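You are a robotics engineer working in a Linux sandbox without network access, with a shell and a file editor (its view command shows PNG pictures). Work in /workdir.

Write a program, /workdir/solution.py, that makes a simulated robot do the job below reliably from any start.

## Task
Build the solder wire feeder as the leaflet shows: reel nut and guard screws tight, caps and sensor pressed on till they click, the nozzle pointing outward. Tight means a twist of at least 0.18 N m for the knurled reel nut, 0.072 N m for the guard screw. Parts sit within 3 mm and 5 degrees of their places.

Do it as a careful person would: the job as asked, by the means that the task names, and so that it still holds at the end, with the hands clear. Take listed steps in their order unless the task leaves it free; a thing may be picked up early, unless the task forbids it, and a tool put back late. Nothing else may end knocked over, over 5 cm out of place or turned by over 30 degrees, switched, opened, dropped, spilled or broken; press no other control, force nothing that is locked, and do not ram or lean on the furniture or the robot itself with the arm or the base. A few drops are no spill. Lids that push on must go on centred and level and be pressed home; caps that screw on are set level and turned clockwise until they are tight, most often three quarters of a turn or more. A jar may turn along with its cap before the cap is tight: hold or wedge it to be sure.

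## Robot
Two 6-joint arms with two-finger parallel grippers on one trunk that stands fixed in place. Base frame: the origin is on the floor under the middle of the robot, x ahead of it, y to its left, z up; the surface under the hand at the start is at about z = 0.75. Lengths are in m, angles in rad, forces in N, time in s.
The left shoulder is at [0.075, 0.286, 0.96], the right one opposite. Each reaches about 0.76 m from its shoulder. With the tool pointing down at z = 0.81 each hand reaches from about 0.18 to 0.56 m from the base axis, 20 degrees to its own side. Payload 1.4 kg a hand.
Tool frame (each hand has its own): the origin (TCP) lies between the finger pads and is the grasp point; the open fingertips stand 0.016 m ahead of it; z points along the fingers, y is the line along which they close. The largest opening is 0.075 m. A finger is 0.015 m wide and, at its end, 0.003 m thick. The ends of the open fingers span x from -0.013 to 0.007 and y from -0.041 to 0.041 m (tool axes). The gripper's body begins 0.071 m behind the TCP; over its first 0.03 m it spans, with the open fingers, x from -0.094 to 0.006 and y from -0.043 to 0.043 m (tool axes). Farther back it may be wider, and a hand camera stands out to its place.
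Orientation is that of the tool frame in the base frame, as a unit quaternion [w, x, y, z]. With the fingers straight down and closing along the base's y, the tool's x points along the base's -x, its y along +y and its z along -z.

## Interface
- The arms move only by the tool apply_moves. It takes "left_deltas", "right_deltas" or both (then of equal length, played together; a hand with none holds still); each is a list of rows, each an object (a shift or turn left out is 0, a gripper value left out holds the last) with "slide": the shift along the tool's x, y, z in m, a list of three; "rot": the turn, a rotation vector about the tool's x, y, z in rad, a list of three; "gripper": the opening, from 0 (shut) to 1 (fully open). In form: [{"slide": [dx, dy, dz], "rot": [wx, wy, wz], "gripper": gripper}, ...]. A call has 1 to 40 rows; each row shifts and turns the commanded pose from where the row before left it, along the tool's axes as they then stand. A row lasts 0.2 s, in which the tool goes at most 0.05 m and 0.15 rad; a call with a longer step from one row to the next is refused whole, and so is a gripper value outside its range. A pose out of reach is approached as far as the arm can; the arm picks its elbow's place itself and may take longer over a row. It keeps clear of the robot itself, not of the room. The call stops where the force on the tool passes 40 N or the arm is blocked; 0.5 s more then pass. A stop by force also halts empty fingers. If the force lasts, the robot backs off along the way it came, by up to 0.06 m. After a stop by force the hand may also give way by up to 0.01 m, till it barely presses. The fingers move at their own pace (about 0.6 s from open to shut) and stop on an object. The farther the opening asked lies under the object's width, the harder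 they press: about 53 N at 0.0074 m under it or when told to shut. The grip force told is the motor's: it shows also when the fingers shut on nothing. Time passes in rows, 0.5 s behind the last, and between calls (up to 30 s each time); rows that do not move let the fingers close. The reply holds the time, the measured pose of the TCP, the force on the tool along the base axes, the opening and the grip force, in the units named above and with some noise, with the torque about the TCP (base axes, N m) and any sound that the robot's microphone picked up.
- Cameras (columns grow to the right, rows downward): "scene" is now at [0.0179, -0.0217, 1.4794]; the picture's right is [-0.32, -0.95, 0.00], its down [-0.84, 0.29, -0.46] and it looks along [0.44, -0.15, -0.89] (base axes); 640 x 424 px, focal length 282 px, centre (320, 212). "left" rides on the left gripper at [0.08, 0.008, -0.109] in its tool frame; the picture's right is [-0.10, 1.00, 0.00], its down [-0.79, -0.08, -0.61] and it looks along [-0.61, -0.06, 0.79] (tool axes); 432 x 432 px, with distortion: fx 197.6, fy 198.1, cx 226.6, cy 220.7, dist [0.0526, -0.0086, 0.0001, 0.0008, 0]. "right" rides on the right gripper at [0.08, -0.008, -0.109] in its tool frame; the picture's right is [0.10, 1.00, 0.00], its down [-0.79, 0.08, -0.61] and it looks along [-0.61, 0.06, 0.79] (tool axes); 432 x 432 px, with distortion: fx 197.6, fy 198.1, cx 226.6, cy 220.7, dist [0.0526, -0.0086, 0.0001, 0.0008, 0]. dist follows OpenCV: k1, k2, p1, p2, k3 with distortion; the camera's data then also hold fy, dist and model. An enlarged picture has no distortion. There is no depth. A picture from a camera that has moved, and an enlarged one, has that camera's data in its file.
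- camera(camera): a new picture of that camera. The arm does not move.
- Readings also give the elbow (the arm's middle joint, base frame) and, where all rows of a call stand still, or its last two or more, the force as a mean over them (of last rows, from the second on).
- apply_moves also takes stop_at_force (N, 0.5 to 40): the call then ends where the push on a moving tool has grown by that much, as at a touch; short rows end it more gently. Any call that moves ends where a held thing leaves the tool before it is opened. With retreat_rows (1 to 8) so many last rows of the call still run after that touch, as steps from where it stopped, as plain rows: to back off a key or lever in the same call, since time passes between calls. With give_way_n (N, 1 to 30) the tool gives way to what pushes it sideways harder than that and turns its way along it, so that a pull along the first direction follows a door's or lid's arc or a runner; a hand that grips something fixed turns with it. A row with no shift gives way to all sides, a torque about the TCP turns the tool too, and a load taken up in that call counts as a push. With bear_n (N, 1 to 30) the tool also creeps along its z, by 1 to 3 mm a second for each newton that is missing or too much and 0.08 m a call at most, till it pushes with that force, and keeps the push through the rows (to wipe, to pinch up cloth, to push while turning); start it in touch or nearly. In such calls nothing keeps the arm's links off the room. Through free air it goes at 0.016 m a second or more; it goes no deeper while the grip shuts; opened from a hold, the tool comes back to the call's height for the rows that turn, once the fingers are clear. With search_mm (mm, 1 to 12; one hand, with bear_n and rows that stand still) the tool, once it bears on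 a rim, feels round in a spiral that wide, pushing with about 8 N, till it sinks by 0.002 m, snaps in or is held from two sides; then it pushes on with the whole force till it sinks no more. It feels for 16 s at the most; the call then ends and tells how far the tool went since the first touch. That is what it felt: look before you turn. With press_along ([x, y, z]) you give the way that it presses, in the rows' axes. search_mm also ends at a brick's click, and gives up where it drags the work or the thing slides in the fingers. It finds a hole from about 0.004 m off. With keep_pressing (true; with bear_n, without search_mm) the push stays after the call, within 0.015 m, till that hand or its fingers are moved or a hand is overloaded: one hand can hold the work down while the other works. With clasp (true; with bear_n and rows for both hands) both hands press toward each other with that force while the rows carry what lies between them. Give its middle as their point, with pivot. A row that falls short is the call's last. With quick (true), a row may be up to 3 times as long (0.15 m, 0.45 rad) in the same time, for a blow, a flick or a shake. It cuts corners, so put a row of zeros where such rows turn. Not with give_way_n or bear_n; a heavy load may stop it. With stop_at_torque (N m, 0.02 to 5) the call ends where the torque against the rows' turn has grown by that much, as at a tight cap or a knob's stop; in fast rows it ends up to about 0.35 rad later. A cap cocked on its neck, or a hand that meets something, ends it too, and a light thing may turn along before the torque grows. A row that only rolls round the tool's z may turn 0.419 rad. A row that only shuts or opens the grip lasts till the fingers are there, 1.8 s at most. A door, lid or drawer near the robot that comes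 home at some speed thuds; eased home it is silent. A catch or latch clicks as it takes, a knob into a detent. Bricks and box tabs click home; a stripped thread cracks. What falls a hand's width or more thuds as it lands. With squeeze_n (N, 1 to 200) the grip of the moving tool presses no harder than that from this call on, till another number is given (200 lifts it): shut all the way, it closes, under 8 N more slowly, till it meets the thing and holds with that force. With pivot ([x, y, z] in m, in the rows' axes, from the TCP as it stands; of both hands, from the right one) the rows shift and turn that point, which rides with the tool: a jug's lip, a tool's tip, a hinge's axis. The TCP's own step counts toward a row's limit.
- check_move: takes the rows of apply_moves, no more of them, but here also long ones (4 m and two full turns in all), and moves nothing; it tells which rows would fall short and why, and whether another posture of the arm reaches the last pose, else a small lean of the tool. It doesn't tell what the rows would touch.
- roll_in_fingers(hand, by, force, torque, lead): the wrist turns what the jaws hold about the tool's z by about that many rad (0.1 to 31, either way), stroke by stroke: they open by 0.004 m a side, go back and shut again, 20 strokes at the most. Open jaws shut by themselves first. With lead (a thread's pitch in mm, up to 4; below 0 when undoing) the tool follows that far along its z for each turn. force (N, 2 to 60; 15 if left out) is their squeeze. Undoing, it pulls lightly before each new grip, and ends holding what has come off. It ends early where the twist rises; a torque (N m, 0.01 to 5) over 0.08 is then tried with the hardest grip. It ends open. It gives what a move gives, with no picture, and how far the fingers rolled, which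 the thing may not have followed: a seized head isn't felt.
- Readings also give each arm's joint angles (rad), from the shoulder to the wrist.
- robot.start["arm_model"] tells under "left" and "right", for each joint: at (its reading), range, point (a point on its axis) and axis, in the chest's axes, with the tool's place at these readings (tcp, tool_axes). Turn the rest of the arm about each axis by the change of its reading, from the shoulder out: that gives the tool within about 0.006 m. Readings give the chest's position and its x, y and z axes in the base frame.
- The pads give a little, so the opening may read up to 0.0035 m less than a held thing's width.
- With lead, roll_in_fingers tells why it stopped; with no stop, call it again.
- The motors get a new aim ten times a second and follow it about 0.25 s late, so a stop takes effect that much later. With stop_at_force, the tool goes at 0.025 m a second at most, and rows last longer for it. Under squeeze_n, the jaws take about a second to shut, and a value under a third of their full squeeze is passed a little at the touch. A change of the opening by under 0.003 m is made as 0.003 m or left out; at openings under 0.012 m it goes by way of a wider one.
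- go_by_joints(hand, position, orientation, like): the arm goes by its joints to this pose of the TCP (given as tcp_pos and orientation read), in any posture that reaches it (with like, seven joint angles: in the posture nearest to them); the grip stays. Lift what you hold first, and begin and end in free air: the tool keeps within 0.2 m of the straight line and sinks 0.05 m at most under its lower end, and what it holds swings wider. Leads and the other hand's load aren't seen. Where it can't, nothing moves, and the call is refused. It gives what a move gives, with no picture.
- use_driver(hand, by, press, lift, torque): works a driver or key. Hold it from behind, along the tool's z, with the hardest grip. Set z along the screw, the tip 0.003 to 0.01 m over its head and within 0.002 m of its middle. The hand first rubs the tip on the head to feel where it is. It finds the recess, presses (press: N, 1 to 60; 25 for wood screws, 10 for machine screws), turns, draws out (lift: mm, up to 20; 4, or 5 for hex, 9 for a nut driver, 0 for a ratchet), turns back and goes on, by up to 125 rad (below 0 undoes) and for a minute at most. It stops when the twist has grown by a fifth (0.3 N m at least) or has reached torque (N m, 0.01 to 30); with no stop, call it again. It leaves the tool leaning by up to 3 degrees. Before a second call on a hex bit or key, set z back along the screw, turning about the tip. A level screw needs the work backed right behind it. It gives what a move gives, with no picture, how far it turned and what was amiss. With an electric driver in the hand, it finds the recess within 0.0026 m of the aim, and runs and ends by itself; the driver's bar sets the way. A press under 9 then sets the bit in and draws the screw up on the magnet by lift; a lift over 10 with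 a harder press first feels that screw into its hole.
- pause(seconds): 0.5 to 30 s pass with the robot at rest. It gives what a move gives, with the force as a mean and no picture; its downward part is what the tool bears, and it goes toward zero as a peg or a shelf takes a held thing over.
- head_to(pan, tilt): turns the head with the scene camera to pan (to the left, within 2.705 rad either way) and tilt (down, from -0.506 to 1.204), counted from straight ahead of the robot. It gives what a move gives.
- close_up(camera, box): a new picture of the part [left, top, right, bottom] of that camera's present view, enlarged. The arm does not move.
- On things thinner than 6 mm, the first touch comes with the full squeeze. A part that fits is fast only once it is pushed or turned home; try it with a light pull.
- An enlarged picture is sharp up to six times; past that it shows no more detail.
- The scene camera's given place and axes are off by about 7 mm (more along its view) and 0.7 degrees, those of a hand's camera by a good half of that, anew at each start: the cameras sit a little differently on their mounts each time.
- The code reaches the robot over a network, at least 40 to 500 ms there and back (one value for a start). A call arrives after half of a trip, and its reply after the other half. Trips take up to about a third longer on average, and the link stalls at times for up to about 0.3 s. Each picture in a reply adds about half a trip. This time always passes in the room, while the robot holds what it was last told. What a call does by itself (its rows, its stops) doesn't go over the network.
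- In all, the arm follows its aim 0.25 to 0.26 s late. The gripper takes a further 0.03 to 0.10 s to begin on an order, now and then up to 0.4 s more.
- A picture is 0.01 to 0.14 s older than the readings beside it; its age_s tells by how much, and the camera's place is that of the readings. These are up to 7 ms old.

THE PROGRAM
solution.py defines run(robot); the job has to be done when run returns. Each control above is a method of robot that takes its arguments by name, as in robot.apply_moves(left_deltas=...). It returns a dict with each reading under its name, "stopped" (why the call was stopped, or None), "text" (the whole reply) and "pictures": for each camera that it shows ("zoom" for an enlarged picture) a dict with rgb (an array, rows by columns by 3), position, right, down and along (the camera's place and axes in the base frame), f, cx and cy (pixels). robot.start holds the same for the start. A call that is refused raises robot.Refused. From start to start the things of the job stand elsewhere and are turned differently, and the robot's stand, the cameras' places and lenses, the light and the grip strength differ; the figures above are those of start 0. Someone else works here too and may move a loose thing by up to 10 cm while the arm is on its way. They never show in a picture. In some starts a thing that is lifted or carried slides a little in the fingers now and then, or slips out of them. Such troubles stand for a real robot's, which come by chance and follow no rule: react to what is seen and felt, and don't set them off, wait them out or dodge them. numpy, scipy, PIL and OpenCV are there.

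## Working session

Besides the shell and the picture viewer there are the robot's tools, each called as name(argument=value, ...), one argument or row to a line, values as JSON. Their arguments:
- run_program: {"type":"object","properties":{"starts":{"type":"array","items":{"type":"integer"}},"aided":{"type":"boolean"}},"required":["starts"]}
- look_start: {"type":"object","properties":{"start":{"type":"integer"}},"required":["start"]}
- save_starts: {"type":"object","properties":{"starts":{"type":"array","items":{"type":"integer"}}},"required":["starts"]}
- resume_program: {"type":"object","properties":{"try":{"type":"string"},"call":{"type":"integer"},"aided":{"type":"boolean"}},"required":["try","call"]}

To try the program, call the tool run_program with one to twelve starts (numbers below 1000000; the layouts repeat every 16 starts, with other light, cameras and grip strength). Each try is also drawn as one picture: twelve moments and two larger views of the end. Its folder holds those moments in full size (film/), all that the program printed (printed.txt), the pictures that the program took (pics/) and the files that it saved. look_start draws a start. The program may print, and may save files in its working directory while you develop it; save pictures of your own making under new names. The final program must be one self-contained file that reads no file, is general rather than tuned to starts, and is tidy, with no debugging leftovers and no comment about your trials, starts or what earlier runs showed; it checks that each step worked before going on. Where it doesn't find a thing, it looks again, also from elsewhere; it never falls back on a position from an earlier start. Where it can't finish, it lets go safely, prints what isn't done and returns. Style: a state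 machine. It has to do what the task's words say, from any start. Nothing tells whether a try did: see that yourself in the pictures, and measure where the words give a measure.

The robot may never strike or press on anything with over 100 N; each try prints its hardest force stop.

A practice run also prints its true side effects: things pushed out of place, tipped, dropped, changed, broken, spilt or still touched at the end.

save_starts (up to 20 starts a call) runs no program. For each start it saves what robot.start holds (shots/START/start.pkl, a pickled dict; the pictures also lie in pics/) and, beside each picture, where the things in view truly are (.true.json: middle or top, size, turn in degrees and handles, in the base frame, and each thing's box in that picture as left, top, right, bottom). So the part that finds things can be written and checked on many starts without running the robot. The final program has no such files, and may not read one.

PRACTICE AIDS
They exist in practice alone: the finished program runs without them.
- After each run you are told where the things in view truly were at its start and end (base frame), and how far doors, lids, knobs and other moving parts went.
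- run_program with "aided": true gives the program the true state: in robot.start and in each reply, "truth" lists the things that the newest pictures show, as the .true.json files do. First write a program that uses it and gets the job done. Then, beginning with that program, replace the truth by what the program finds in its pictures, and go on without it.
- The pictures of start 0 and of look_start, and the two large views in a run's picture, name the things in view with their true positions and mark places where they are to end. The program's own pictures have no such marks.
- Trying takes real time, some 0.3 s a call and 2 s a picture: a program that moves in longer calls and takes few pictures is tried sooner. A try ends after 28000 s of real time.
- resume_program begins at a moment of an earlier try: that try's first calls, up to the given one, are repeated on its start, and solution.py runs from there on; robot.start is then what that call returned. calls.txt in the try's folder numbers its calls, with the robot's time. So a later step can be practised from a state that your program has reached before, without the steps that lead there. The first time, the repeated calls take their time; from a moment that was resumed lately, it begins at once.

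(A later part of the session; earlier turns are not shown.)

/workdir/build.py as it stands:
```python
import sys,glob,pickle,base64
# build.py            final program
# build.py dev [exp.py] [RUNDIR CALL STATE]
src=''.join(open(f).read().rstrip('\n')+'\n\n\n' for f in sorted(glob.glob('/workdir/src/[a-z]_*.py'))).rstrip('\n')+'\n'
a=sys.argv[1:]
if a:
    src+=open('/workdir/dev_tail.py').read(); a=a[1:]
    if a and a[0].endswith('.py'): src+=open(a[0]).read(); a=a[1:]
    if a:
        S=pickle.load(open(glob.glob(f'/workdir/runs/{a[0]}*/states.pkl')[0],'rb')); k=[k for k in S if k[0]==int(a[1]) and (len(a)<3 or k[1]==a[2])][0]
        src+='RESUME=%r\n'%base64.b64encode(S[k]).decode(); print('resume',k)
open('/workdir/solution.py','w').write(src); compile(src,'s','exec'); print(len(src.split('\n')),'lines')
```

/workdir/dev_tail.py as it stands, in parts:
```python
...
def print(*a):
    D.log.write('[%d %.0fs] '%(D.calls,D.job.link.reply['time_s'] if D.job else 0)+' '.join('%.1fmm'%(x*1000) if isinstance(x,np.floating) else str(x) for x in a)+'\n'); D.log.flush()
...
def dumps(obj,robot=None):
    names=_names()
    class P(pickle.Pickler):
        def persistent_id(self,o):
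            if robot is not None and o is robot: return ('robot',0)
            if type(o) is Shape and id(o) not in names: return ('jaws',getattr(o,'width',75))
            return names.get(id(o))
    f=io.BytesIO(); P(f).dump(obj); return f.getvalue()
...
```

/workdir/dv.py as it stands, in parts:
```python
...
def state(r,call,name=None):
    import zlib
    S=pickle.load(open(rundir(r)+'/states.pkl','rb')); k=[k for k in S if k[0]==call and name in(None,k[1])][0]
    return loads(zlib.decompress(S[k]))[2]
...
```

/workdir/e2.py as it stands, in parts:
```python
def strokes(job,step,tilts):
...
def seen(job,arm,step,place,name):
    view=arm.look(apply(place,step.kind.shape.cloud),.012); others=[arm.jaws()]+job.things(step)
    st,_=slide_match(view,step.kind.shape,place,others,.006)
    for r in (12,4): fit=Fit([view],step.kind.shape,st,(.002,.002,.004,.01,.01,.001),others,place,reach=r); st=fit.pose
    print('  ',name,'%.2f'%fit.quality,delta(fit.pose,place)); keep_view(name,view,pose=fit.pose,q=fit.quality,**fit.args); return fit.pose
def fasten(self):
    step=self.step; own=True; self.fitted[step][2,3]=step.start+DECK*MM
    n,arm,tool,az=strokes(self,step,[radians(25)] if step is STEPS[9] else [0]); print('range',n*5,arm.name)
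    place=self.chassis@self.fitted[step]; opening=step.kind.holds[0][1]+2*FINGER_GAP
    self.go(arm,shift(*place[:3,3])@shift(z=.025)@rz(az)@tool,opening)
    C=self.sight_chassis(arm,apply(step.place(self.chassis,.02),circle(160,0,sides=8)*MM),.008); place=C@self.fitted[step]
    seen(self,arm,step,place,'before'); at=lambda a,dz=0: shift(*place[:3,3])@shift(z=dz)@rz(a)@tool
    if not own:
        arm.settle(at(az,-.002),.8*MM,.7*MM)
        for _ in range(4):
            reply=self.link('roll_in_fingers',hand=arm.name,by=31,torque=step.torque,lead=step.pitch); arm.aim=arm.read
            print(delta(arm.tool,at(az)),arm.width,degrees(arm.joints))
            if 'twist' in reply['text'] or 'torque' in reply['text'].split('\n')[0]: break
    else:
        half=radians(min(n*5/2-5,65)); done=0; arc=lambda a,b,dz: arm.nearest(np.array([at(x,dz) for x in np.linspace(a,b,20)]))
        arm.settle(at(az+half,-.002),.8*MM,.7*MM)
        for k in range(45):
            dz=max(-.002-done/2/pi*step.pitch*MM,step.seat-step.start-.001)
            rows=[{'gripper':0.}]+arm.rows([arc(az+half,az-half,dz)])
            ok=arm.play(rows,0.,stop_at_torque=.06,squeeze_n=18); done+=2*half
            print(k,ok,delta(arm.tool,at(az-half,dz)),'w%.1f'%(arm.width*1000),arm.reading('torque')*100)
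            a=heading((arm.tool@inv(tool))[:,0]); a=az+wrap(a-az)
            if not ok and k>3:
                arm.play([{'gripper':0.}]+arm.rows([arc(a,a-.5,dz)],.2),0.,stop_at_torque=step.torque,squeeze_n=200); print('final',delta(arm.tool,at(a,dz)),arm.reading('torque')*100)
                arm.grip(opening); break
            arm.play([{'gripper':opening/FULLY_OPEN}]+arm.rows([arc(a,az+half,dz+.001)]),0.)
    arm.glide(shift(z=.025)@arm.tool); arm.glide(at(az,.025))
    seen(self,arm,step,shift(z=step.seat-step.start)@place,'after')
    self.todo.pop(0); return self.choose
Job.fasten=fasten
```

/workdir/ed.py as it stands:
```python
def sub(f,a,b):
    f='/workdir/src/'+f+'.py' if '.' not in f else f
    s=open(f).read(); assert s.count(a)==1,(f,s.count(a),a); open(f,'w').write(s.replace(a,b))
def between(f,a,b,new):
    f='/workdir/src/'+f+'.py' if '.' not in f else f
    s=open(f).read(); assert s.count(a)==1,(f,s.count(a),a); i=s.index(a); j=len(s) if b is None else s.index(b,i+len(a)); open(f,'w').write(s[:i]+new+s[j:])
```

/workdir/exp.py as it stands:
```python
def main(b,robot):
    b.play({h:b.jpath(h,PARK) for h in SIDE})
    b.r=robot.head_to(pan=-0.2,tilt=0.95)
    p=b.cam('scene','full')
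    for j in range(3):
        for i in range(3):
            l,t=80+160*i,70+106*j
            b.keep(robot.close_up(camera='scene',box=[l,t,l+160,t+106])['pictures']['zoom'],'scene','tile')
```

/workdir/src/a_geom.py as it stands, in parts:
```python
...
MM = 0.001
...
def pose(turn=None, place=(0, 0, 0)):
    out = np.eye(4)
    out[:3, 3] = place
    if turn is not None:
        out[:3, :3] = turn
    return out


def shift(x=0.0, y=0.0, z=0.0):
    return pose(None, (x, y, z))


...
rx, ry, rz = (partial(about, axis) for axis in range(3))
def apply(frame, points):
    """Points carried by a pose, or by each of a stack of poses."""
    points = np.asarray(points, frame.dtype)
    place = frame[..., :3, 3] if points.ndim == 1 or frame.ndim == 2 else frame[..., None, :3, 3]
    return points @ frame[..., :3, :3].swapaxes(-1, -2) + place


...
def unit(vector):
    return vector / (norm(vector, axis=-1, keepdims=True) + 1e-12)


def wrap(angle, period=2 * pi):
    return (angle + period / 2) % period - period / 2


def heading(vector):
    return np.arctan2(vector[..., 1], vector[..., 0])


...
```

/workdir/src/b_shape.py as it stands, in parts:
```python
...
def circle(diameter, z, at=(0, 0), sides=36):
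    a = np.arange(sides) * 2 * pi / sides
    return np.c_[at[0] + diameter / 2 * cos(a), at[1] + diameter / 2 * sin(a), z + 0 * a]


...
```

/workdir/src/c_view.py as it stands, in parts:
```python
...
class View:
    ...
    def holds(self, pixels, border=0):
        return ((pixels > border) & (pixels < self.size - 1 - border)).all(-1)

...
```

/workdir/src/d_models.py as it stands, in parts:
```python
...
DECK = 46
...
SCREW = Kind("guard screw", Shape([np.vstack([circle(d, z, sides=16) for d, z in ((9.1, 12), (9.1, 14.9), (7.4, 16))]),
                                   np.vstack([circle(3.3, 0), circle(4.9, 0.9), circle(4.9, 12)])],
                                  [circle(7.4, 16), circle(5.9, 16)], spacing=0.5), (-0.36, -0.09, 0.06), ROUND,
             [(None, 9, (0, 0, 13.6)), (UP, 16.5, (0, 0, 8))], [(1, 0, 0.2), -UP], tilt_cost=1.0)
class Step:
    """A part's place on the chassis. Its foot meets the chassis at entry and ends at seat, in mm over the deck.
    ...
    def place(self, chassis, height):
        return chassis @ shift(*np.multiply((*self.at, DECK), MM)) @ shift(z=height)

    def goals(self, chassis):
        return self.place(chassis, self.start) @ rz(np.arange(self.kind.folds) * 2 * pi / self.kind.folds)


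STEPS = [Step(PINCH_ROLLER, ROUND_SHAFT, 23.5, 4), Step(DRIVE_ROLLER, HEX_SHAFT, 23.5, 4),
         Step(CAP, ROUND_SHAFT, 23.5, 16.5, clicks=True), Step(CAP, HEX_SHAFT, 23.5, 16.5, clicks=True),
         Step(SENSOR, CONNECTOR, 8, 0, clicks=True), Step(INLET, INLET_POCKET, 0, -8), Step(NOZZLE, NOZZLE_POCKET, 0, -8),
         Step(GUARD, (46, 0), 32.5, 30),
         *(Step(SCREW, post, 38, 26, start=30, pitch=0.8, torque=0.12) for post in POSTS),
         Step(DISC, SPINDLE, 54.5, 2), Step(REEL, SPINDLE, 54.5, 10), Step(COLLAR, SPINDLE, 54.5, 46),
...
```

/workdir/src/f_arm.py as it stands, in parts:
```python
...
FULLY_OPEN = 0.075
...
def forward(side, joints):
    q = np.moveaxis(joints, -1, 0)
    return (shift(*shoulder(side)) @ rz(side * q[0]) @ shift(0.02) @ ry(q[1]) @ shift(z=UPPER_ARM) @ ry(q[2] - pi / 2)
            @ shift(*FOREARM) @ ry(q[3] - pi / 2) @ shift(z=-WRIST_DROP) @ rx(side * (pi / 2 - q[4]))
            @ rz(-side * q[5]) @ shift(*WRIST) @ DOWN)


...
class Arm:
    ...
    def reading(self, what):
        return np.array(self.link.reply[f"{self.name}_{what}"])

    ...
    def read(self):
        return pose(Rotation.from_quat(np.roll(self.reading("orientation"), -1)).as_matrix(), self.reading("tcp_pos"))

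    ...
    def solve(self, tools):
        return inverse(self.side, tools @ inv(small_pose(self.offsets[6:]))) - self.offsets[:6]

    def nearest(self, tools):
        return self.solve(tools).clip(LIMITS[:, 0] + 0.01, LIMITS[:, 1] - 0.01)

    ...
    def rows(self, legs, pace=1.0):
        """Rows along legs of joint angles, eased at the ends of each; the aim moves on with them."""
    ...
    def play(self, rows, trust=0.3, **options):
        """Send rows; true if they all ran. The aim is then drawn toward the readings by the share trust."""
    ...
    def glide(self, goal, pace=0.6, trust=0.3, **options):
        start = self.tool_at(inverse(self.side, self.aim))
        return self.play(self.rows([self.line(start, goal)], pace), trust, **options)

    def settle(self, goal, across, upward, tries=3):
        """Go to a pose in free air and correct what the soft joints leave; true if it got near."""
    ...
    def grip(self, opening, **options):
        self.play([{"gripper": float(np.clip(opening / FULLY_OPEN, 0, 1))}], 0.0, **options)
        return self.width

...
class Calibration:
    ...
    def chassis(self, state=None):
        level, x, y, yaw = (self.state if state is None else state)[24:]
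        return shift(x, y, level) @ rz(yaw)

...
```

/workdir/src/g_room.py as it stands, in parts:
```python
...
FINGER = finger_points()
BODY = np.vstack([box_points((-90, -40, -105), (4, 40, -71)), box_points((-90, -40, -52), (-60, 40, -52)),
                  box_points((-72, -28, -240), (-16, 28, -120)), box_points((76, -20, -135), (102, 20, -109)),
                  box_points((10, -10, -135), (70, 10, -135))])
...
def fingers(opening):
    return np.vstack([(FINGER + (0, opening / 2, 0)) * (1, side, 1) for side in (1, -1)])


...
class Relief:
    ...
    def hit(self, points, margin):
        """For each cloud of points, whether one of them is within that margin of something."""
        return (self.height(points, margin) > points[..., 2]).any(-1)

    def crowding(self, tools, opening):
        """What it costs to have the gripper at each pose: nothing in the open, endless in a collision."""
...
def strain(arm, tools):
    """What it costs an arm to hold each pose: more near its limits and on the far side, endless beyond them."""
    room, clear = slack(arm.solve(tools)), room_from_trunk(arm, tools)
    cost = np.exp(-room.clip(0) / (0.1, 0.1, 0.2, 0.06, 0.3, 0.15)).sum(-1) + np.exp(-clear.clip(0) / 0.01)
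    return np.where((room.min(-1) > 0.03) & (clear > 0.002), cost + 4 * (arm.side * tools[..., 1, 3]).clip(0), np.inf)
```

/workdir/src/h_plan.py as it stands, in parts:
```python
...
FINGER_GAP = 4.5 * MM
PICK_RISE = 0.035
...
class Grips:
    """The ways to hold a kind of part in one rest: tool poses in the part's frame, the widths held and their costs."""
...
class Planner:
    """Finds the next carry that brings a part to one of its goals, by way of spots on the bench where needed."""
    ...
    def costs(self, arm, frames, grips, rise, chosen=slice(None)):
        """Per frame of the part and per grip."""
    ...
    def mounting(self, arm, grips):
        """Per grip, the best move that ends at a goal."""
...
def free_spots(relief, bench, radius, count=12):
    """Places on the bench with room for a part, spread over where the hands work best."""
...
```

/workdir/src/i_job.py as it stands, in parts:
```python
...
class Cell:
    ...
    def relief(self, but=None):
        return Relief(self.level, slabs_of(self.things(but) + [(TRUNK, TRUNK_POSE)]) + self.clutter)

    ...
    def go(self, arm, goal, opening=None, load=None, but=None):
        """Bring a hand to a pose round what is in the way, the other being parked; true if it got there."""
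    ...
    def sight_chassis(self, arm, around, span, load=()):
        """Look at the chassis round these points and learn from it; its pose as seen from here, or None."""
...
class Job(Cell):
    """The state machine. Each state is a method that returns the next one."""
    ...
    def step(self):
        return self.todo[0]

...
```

View /workdir/tmp/a.png

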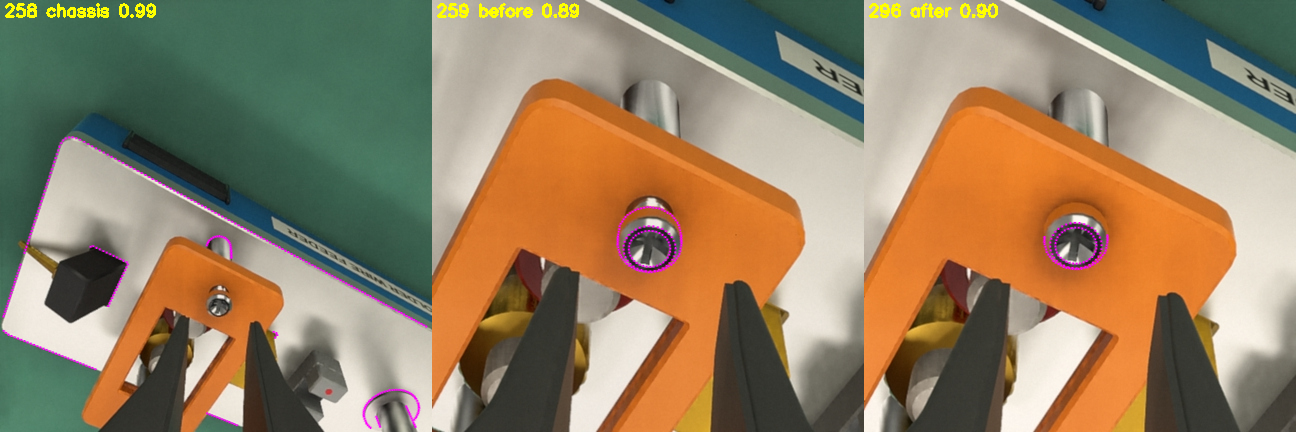

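```bash
cd /workdir && cat runs/017_start13/printed.txt | tail -20; ls runs/017_start13/pics | tail; ls shots/13 shots/13/pics; python - <<'E'
import json
t=json.load(open('/workdir/shots/13/pics/000_scene.true.json'))
print(json.dumps(t)[:5000])
E
tail -45 runs/017_start13/calls.txt | cut -c1-220
```

```text
ERROR Stuck("the guard screw can't be reached")
left 5 calls 296 sim 742s real 916s
297_zoom.json
297_zoom.png
299_zoom.json
299_zoom.png
300_zoom.json
300_zoom.png
345_zoom.json
345_zoom.png
shots/13:
pics
start.pkl

shots/13/pics:
000_left.json
000_left.png
000_left.true.json
000_right.json
000_right.png
000_right.true.json
000_scene.json
000_scene.png
000_scene.true.json
{"time_s": 0.0, "things": [{"name": "feeder chassis", "centre": [0.388, -0.169, 0.806], "size": [0.23, 0.096, 0.112], "yaw": -96.0, "tilt": 0, "foot_top_z": [0.75, 0.862], "box": [300, 168, 384, 214]}, {"name": "brake disc", "centre": [0.325, 0.115, 0.754], "size": [0.04, 0.04, 0.008], "yaw": -39.0, "tilt": 0, "foot_top_z": [0.75, 0.758], "box": [242, 229, 257, 243]}, {"name": "solder wire reel", "centre": [0.223, -0.11, 0.768], "size": [0.056, 0.056, 0.036], "yaw": 26.0, "tilt": 0, "foot_top_z": [0.75, 0.786], "box": [326, 238, 347, 261]}, {"name": "reel collar", "centre": [0.491, -0.037, 0.755], "size": [0.032, 0.032, 0.01], "yaw": 92.0, "tilt": 0, "foot_top_z": [0.75, 0.76], "box": [285, 170, 296, 181]}, {"name": "drive roller", "centre": [0.49, -0.184, 0.756], "size": [0.024, 0.024, 0.012], "yaw": -105.0, "tilt": 0, "foot_top_z": [0.75, 0.762]}, {"name": "pinch roller", "centre": [0.249, -0.193, 0.756], "size": [0.024, 0.024, 0.012], "yaw": 131.0, "tilt": 0, "foot_top_z": [0.75, 0.762], "box": [358, 231, 367, 240]}, {"name": "inlet guide", "centre": [0.239, 0.004, 0.764], "size": [0.014, 0.022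, 0.028], "yaw": 69.0, "tilt": 0, "foot_top_z": [0.75, 0.778], "box": [290, 249, 297, 260]}, {"name": "outlet nozzle", "centre": [0.238, 0.158, 0.764], "size": [0.037, 0.022, 0.028], "yaw": -115.0, "tilt": 0, "foot_top_z": [0.75, 0.778], "box": [227, 262, 243, 273]}, {"name": "roller guard", "centre": [0.341, -0.512, 0.754], "size": [0.046, 0.092, 0.008], "yaw": -5.0, "tilt": 0, "foot_top_z": [0.75, 0.758], "box": [435, 176, 469, 193]}, {"name": "knurled reel nut", "centre": [0.435, 0.06, 0.757], "size": [0.028, 0.028, 0.015], "yaw": -168.0, "tilt": 0, "foot_top_z": [0.75, 0.765], "box": [260, 192, 265, 202]}, {"name": "roller cap", "centre": [0.363, -0.315, 0.755], "size": [0.013, 0.013, 0.01], "yaw": -171.0, "tilt": 0, "foot_top_z": [0.75, 0.76]}, {"name": "roller cap", "centre": [0.281, -0.328, 0.755], "size": [0.013, 0.013, 0.01], "yaw": 103.0, "tilt": 0, "foot_top_z": [0.75, 0.76]}, {"name": "wire sensor", "centre": [0.332, 0.191, 0.758], "size": [0.016, 0.028, 0.022], "yaw": 78.0, "tilt": 90, "foot_top_z": [0.75, 0.766], "box": [216, 233, 226, 245]}, {"name": "guard screw", "centre": [0.374, 0.018, 0.753], "size": [0.009, 0.009, 0.016], "yaw": 128.0, "tilt": 78, "foot_top_z": [0.746, 0.761]}, {"name": "guard screw", "centre": [0.314, -0.371, 0.753], "size": [0.009, 0.009, 0.016], "yaw": 82.0, "tilt": 78, "foot_top_z": [0.746, 0.761]}, {"name": "electric cross screwdriver", "centre": [0.514, -0.37, 0.909], "size": [0.042, 0.042, 0.134], "yaw": -90.0, "tilt": 0, "foot_top_z": [0.842, 0.976], "box": [390, 109, 412, 133]}]}
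252 451.1 s apply_moves
253 452.7 s apply_moves
254 453.8 s apply_moves
255 455.0 s apply_moves
256 455.3 s close_up
257 459.9 s apply_moves
258 460.2 s close_up
259 462.2 s close_up
260 466.2 s apply_moves
261 467.3 s apply_moves
262 468.3 s apply_moves
263 480.2 s apply_moves
264 487.2 s apply_moves
265 499.2 s apply_moves
266 506.5 s apply_moves
267 517.7 s apply_moves
268 524.8 s apply_moves
269 536.8 s apply_moves
270 544.0 s apply_moves
271 555.3 s apply_moves
272 562.3 s apply_moves
273 573.7 s apply_moves
274 581.0 s apply_moves
275 592.9 s apply_moves
276 600.2 s apply_moves
277 612.2 s apply_moves
278 619.5 s apply_moves
279 632.1 s apply_moves
280 639.4 s apply_moves
281 651.4 s apply_moves
282 658.7 s apply_moves
283 670.9 s apply_moves
284 678.1 s apply_moves
285 691.1 s apply_moves
286 695.9 s apply_moves
287 708.3 s apply_moves
288 713.0 s apply_moves
289 725.4 s apply_moves
290 730.0 s apply_moves
291 732.8 s apply_moves
292 737.4 s apply_moves
293 738.6 s apply_moves
294 739.9 s apply_moves
295 742.0 s apply_moves
296 742.3 s close_up
```

```bash
cd /workdir && python - <<'E'
import cv2,numpy as np
a=cv2.imread('runs/017_start13/v259.jpg')[150:330,130:310]; b=cv2.imread('runs/017_start13/v296.jpg')[150:330,120:300]
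cv2.imwrite('tmp/b.png',cv2.resize(np.hstack([a,b]),None,fx=3,fy=3,interpolation=cv2.INTER_CUBIC))
E
```

```text
(no output)
```

View /workdir/tmp/b.png

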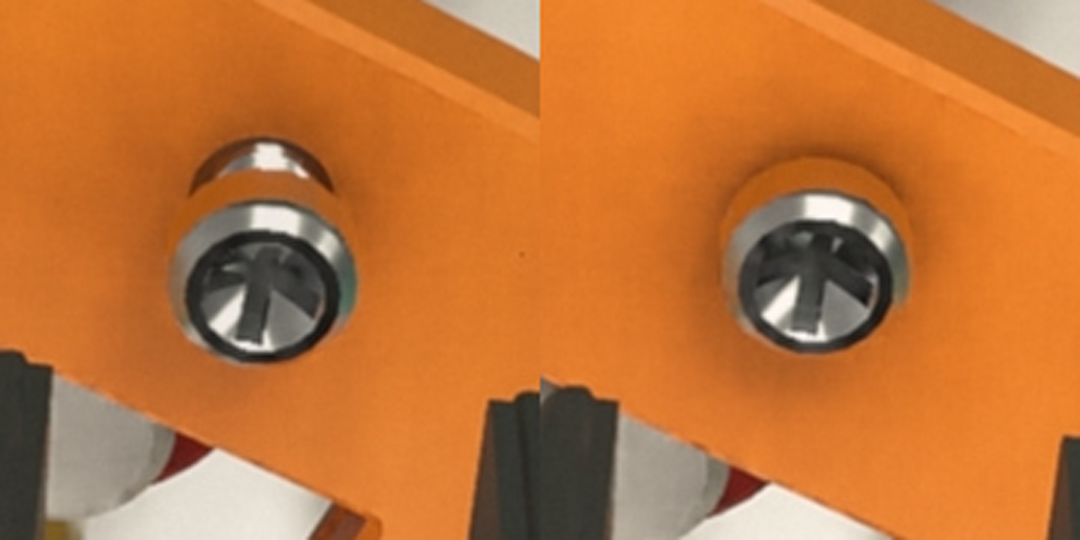

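```bash
cd /workdir && export OMP_NUM_THREADS=1 && cat > t26.py <<'E'
from dv import *
j=state('017',296,'choose')
print([(p.kind.name,p.pose[:3,3]*1000,len(p.barred)) for p in j.loose]); print(j.chassis[:3,3],degrees(heading(j.chassis[:,0])))
p=[p for p in j.loose if p.kind is SCREW][0]; step=j.step; print(p.pose)
rel=j.relief(p); g=Grips(SCREW,SCREW.ups[0]); print(len(g.poses))
P=Planner(j.arms,rel,SCREW,step.goals(j.chassis),step.rise,free_spots(rel,j.bench,SCREW.shape.radius))
for a in j.arms:
    T=p.pose@g.poses
    print(a.name,'here',P.costs(a,p.pose[None,None],g,PICK_RISE)[0]); print(' strain',strain(a,T)); print(' crowd',rel.crowding(T,.018))
    print(' mount',np.array([m.cost for m in P.mounting(a,g)]))
print(g.widths*1000)
print(apply(p.pose,SCREW.shape.cloud)[:,2].min(),j.level)
h=rel.layers[3]; im=np.uint8(((h-.75)*2500).clip(0,255))[150:750,200:1100][::-1,::-1]; cv2.imwrite('tmp/b.png',im)
E
python t26.py
```

```text
[('brake disc', array([324.64, 117.1 , 749.3 ]), 0), ('collar', array([490.27, -36.45, 748.89]), 0), ('reel', array([ 222.38, -108.46,  748.31]), 0), ('reel nut', array([433.91,  60.71, 749.31]), 0), ('guard screw', array([ 319.47, -367.96,  751.94]), 0)]
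[ 0.39 -0.17  0.75] -96.04402978939181
[[ 0.18 -0.39 -0.9   0.32]
 [ 0.08  0.92 -0.38 -0.37]
 [ 0.98 -0.    0.2   0.75]
 [ 0.    0.    0.    1.  ]]
40
right here [ inf  inf 0.36 0.34 0.28  inf  inf  inf  inf  inf  inf  inf  inf  inf  inf  inf  inf  inf  inf  inf 0.25 0.2  0.16 0.13 0.19 0.27 0.36 0.45 0.54 0.63  inf  inf 1.49
  inf  inf  inf  inf  inf  inf  inf]
 strain [0.02 0.02 0.02 0.04 0.23  inf  inf  inf  inf  inf  inf  inf  inf  inf  inf  inf  inf  inf  inf  inf 0.02 0.02 0.02 0.03 0.05 0.09 0.13 0.2  0.27 0.34 1.12 0.9  1.04
  inf  inf  inf  inf  inf  inf  inf]
 crowd [inf inf 0.3 0.3 0.  0.3 0.3 0.3 inf 0.3 inf 0.3 0.  0.  0.  0.  0.3 inf inf inf 0.  0.  0.  0.  0.  0.  0.  0.  0.  0.  inf inf 0.3 0.  0.  0.  0.  0.  0.  0. ]
 mount [inf inf inf inf inf inf inf inf inf inf inf inf inf inf inf inf inf inf inf inf inf inf inf inf inf inf inf inf inf inf inf inf inf inf inf inf inf inf inf inf]
left here [inf inf inf inf inf inf inf inf inf inf inf inf inf inf inf inf inf inf inf inf inf inf inf inf inf inf inf inf inf inf inf inf inf inf inf inf inf inf inf inf]
 strain [inf inf inf inf inf inf inf inf inf inf inf inf inf inf inf inf inf inf inf inf inf inf inf inf inf inf inf inf inf inf inf inf inf inf inf inf inf inf inf inf]
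 crowd [inf inf 0.3 0.3 0.  0.3 0.3 0.3 inf 0.3 inf 0.3 0.  0.  0.  0.  0.3 inf inf inf 0.  0.  0.  0.  0.  0.  0.  0.  0.  0.  inf inf 0.3 0.  0.  0.  0.  0.  0.  0. ]
 mount [inf inf inf inf inf inf inf inf inf inf inf inf inf inf inf inf inf inf inf inf inf inf inf inf inf inf inf inf inf inf inf inf inf inf inf inf inf inf inf inf]
[ 9.   9.   9.   9.   9.   9.   9.   9.   9.   9.   9.   9.   9.   9.   9.   9.   9.   9.   9.   9.  16.5 16.5 16.5 16.5 16.5 16.5 16.5 16.5 16.5 16.5 16.5 16.5 16.5
 16.5 16.5 16.5 16.5 16.5 16.5 16.5]
0.7497092147782999 0.7492769871746163
```

```bash
cd /workdir && export OMP_NUM_THREADS=1 && cat >> t26.py <<'E'
print('----'); G=step.goals(j.chassis)
for k in range(20):
    T=G@g.poses[k]; a=j.arms[0]
    s=np.maximum(strain(a,T),strain(a,shift(z=step.rise)@T))
    f=rel.hit(apply(T,fingers(.018)),1); b=rel.hit(apply(T,BODY),12)
    print(k,round(degrees(np.arctan2(-T[0,2,0],-T[0,2,2]))),''.join('s' if x==np.inf else '.' for x in s),''.join('f' if x else '.' for x in f),''.join('b' if x else '.' for x in b),'low finger %.1f'%(apply(T[0],fingers(.018))[:,2].min()*1000-j.level*1000-46))
E
python t26.py | sed -n '/----/,$p'
```

```text
----
0 -109 ssssssssssssssssssssssss ffffffffffffffffffffffff bbbbbbbbbbbbbbbbbbbbbbbb low finger -38.5
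1 -99 ssssssssssssssssssssssss ffffffffffffffffffffffff bbbbbbbbbbbbbbbbbbbbbbbb low finger -30.1
2 -89 ssssssssssssssssssssssss ffffffffffffffffffffffff bbbbbbbbbbbbbbbbbbbbbbbb low finger -19.6
3 -79 .ssssssssssssss.sssssss. ffffffffffffffffffffffff bbbbbbbbbbbbbbbbbbbbbbbb low finger -7.3
4 -69 ..ssssssssssss..sssssss. ffffffffffffffffffffffff .bbbbbbbbbbbbbbbbbbbbbbb low finger 6.9
5 -59 ..sssssssssss....ssssss. ffffffffffffffffffffffff .bbbbbbbbbbbbbbbbbbbbbb. low finger 22.2
6 -51 ...ssssssssss....ssssss. ffffffffffffffffffffffff .bbbb.bbbb..bbbbbbbbb... low finger 33.8
7 -44 ...ssssssssss....ssssss. ffffffffffffffffffffffff .bbbb..bbb..bbbb........ low finger 36.0
8 -39 ...sssssssss.....ssssss. ffffffffffffffffffffffff .bbbb..bbb..bbbb........ low finger 36.5
9 -35 ....ssssssss.....ssssss. ffffffffffffffffffffffff ..bbb.......bbbb........ low finger 36.8
10 49 ..ssssssssssss.......... ffffffffffffffffffffffff ..bb...bbb...b.......... low finger 35.5
11 59 .sssssssssssss.......... ffffffffffffffffffffffff ..bbb..bbb...b.......... low finger 35.7
12 69 .ssssssssssssss......... ffffffffffffffffffffffff .bbbb..bbb.bbbbb........ low finger 36.2
13 79 sssssssssssssss..sssss.. ffffffffffffffffffffffff bbbbb.bbbb.bbbbb.......b low finger 37.0
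14 89 sssssssssssssssssssssss. ................f...f... bbbbbbbbbbbbbbbbbbbbbbbb low finger 38.4
15 99 ssssssssssssssssssssssss ffffffffffffffffffffffff bbbbbbbbbbbbbbbbbbbbbbbb low finger 28.9
16 107 ssssssssssssssssssssssss ffffffffffffffffffffffff bbbbbbbbbbbbbbbbbbbbbbbb low finger 20.2
17 114 ssssssssssssssssssssssss ffffffffffffffffffffffff bbbbbbbbbbbbbbbbbbbbbbbb low finger 12.9
18 119 ssssssssssssssssssssssss ffffffffffffffffffffffff bbbbbbbbbbbbbbbbbbbbbbbb low finger 7.8
19 123 ssssssssssssssssssssssss ffffffffffffffffffffffff bbbbbbbbbbbbbbbbbbbbbbbb low finger 3.8
```

```bash
cd /workdir && export OMP_NUM_THREADS=1 && python - <<'E'
from ed import *
sub('d_models','Step(SCREW, post, 38, 26, start=30,','Step(SCREW, post, 38, 26, start=34,')
s=open('e2.py').read(); head=s[:s.index('def fasten')]
open('e3.py','w').write(head+'''
def fasten(self):
    step=self.step; self.fitted[step][2,3]=.030+DECK*MM
    n,arm,tool,az=strokes(self,step,[radians(25)] if step is STEPS[9] else [0]); print('range',n*5,arm.name)
    tool=shift(z=-apply(tool,FINGER)[:,2].min())@tool
    opening=step.kind.holds[0][1]+2*FINGER_GAP
    self.go(arm,shift(*step.place(self.chassis,.068)[:3,3])@rz(az)@tool,opening)
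    C=self.sight_chassis(arm,apply(step.place(self.chassis,.02),circle(160,0,sides=8)*MM),.008); place=C@self.fitted[step]
    seen(self,arm,step,place,'before'); top=step.place(C,.038)[:3,3]
    at=lambda a,dz=0: shift(*top)@shift(z=dz)@rz(a)@tool
    def st(*t):
        a=heading((arm.tool@inv(tool))[:,0]); a=az+wrap(a-az)
        print(*t,'a%.0f'%degrees(a-az),(arm.tool[:3,3]-at(a)[:3,3])*1000,'w%.1f'%(arm.width*1000),'F',arm.reading('ft_force'),'T',arm.reading('torque')*100); return a
    half=radians(min(n*5/2-5,100)); arc=lambda a,b,dz: arm.nearest(np.array([at(x,dz) for x in np.linspace(a,b,20)]))
    arm.settle(at(az+half,.006),.8*MM,1.5*MM); st('above')
    for d in np.arange(4.5,-7,-1.5): arm.glide(at(az+half,d*MM),.1,0.); st('cmd %.1f'%d)
    for f in (4,8) if step is STEPS[8] else ():
        arm.settle(at(az+half,.005),.8*MM,1.5*MM); st('above')
        below = inv(arm.read) @ forward(arm.side, arm.solve(shift(z=-0.005) @ arm.tool))
        arm.play([{}]*10,1.,bear_n=f,press_along=unit(below[:3,3]).tolist()); st('bear',f)
    arm.settle(at(az+half,.004),.8*MM,1.5*MM); dz=-.004; arm.glide(at(az+half,dz),.1,0.); st('down')
    for k in range(int(5.6*pi/half)+1):
        ok=arm.play([{'gripper':0.}]+arm.rows([arc(az+half,az-half,dz)]),0.,squeeze_n=12); a=st(k,ok)
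        arm.play([{'gripper':opening/FULLY_OPEN}]+arm.rows([arc(a,az+half,dz)]),0.); st('  back')
        if k>int(4*pi/half): seen(self,arm,step,shift(z=-.004)@place,'k%d'%k)
    for T in (.06,.1,.1,.16,.25,.4) if step is STEPS[8] else (.1,.1):
        arm.settle(at(az,.002),.8*MM,1.5*MM); arm.glide(at(az,dz),.1,0.); arm.grip(0,squeeze_n=200); st('shut')
        ok=arm.play(arm.rows([arc(az,az-1,dz)],.25),0.,stop_at_torque=T); st('torque',T,ok)
        arm.grip(opening); st('  open'); seen(self,arm,step,shift(z=-.004)@place,'T%.2f'%T)
    arm.glide(shift(z=.025)@arm.tool); arm.glide(at(az,.03))
    seen(self,arm,step,shift(z=-.004)@place,'after')
    self.todo.pop(0); return self.choose if step is STEPS[8] else None
Job.fasten=fasten
''')
E
python build.py dev e3.py 016 256 fasten
```

```text
resume (256, 'fasten')
1793 lines
```

resume_program(
  try="runs/016_start13",
  call=256,
)

```text
start 13: the program ran to its end; ended at 1174 s after 226 calls; force stops 0; side effects: none; picture: runs/018_start13/film.png
truly, at the start (base frame, m): feeder chassis middle [0.388, -0.169, 0.806], turned -96.0 degrees; brake disc middle [0.325, 0.115, 0.754], turned -39.0 degrees; solder wire reel middle [0.223, -0.11, 0.768], turned 26.0 degrees; reel collar middle [0.491, -0.037, 0.755], turned 92.0 degrees; drive roller middle [0.49, -0.184, 0.756], turned -105.0 degrees; pinch roller middle [0.249, -0.193, 0.756], turned 131.0 degrees; inlet guide middle [0.239, 0.004, 0.764], turned 69.0 degrees; outlet nozzle middle [0.238, 0.158, 0.764], turned -115.0 degrees; roller guard middle [0.341, -0.512, 0.754], turned -5.0 degrees; knurled reel nut middle [0.435, 0.06, 0.757], turned -168.0 degrees; roller cap middle [0.363, -0.315, 0.755], turned -171.0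 degrees; roller cap middle [0.281, -0.328, 0.755], turned 103.0 degrees; wire sensor middle [0.332, 0.191, 0.758], turned 78.0 degrees; guard screw middle [0.374, 0.018, 0.753], turned 128.0 degrees; guard screw middle [0.314, -0.371, 0.753], turned 82.0 degrees; electric cross screwdriver middle [0.514, -0.37, 0.909], turned -90.0 degrees
truly, at the end (base frame, m): feeder chassis middle [0.384, -0.17, 0.806], turned -99.0 degrees; brake disc middle [0.325, 0.115, 0.754], turned -39.0 degrees; solder wire reel middle [0.223, -0.11, 0.768], turned 26.0 degrees; reel collar middle [0.491, -0.037, 0.755], turned 92.0 degrees; drive roller middle [0.389, -0.217, 0.806], turned -39.0 degrees; pinch roller middle [0.365, -0.213, 0.806], turned 74.0 degrees; inlet guide middle [0.383, -0.18, 0.802], turned 82.0 degrees; outlet nozzle middle [0.369, -0.267, 0.8], turned -99.0 degrees; roller guard middle [0.347, -0.174, 0.824], turned 172.0 degrees; knurled reel nut middle [0.435, 0.06, 0.757], turned -168.0 degrees; roller cap middle [0.39, -0.217, 0.817], turned 108.0 degrees; wire sensor middle [0.388, -0.146, 0.808], turned 82.0 degrees; guard screw middle [0.342, -0.21, 0.832], turned 127.0 degrees; guard screw middle [0.413, -0.221, 0.83], turned -4.0 degrees; way bar (green end pushed in: it drives in; red: o middle [0.516, -0.376, 0.858], slid to 0.005 (shut -0.005, open 0.005); electric cross screwdriver middle [0.518, -0.373, 0.909], turned -11.0 degrees
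truly, parts that move: way bar (green end pushed in: it drives in; red: o slides from -5 (shut) to 5 (open) mm: 5 at the start, 5 to 5 on the way, 5 at the end
left 4 calls 482 sim 1173s real 1830s
```

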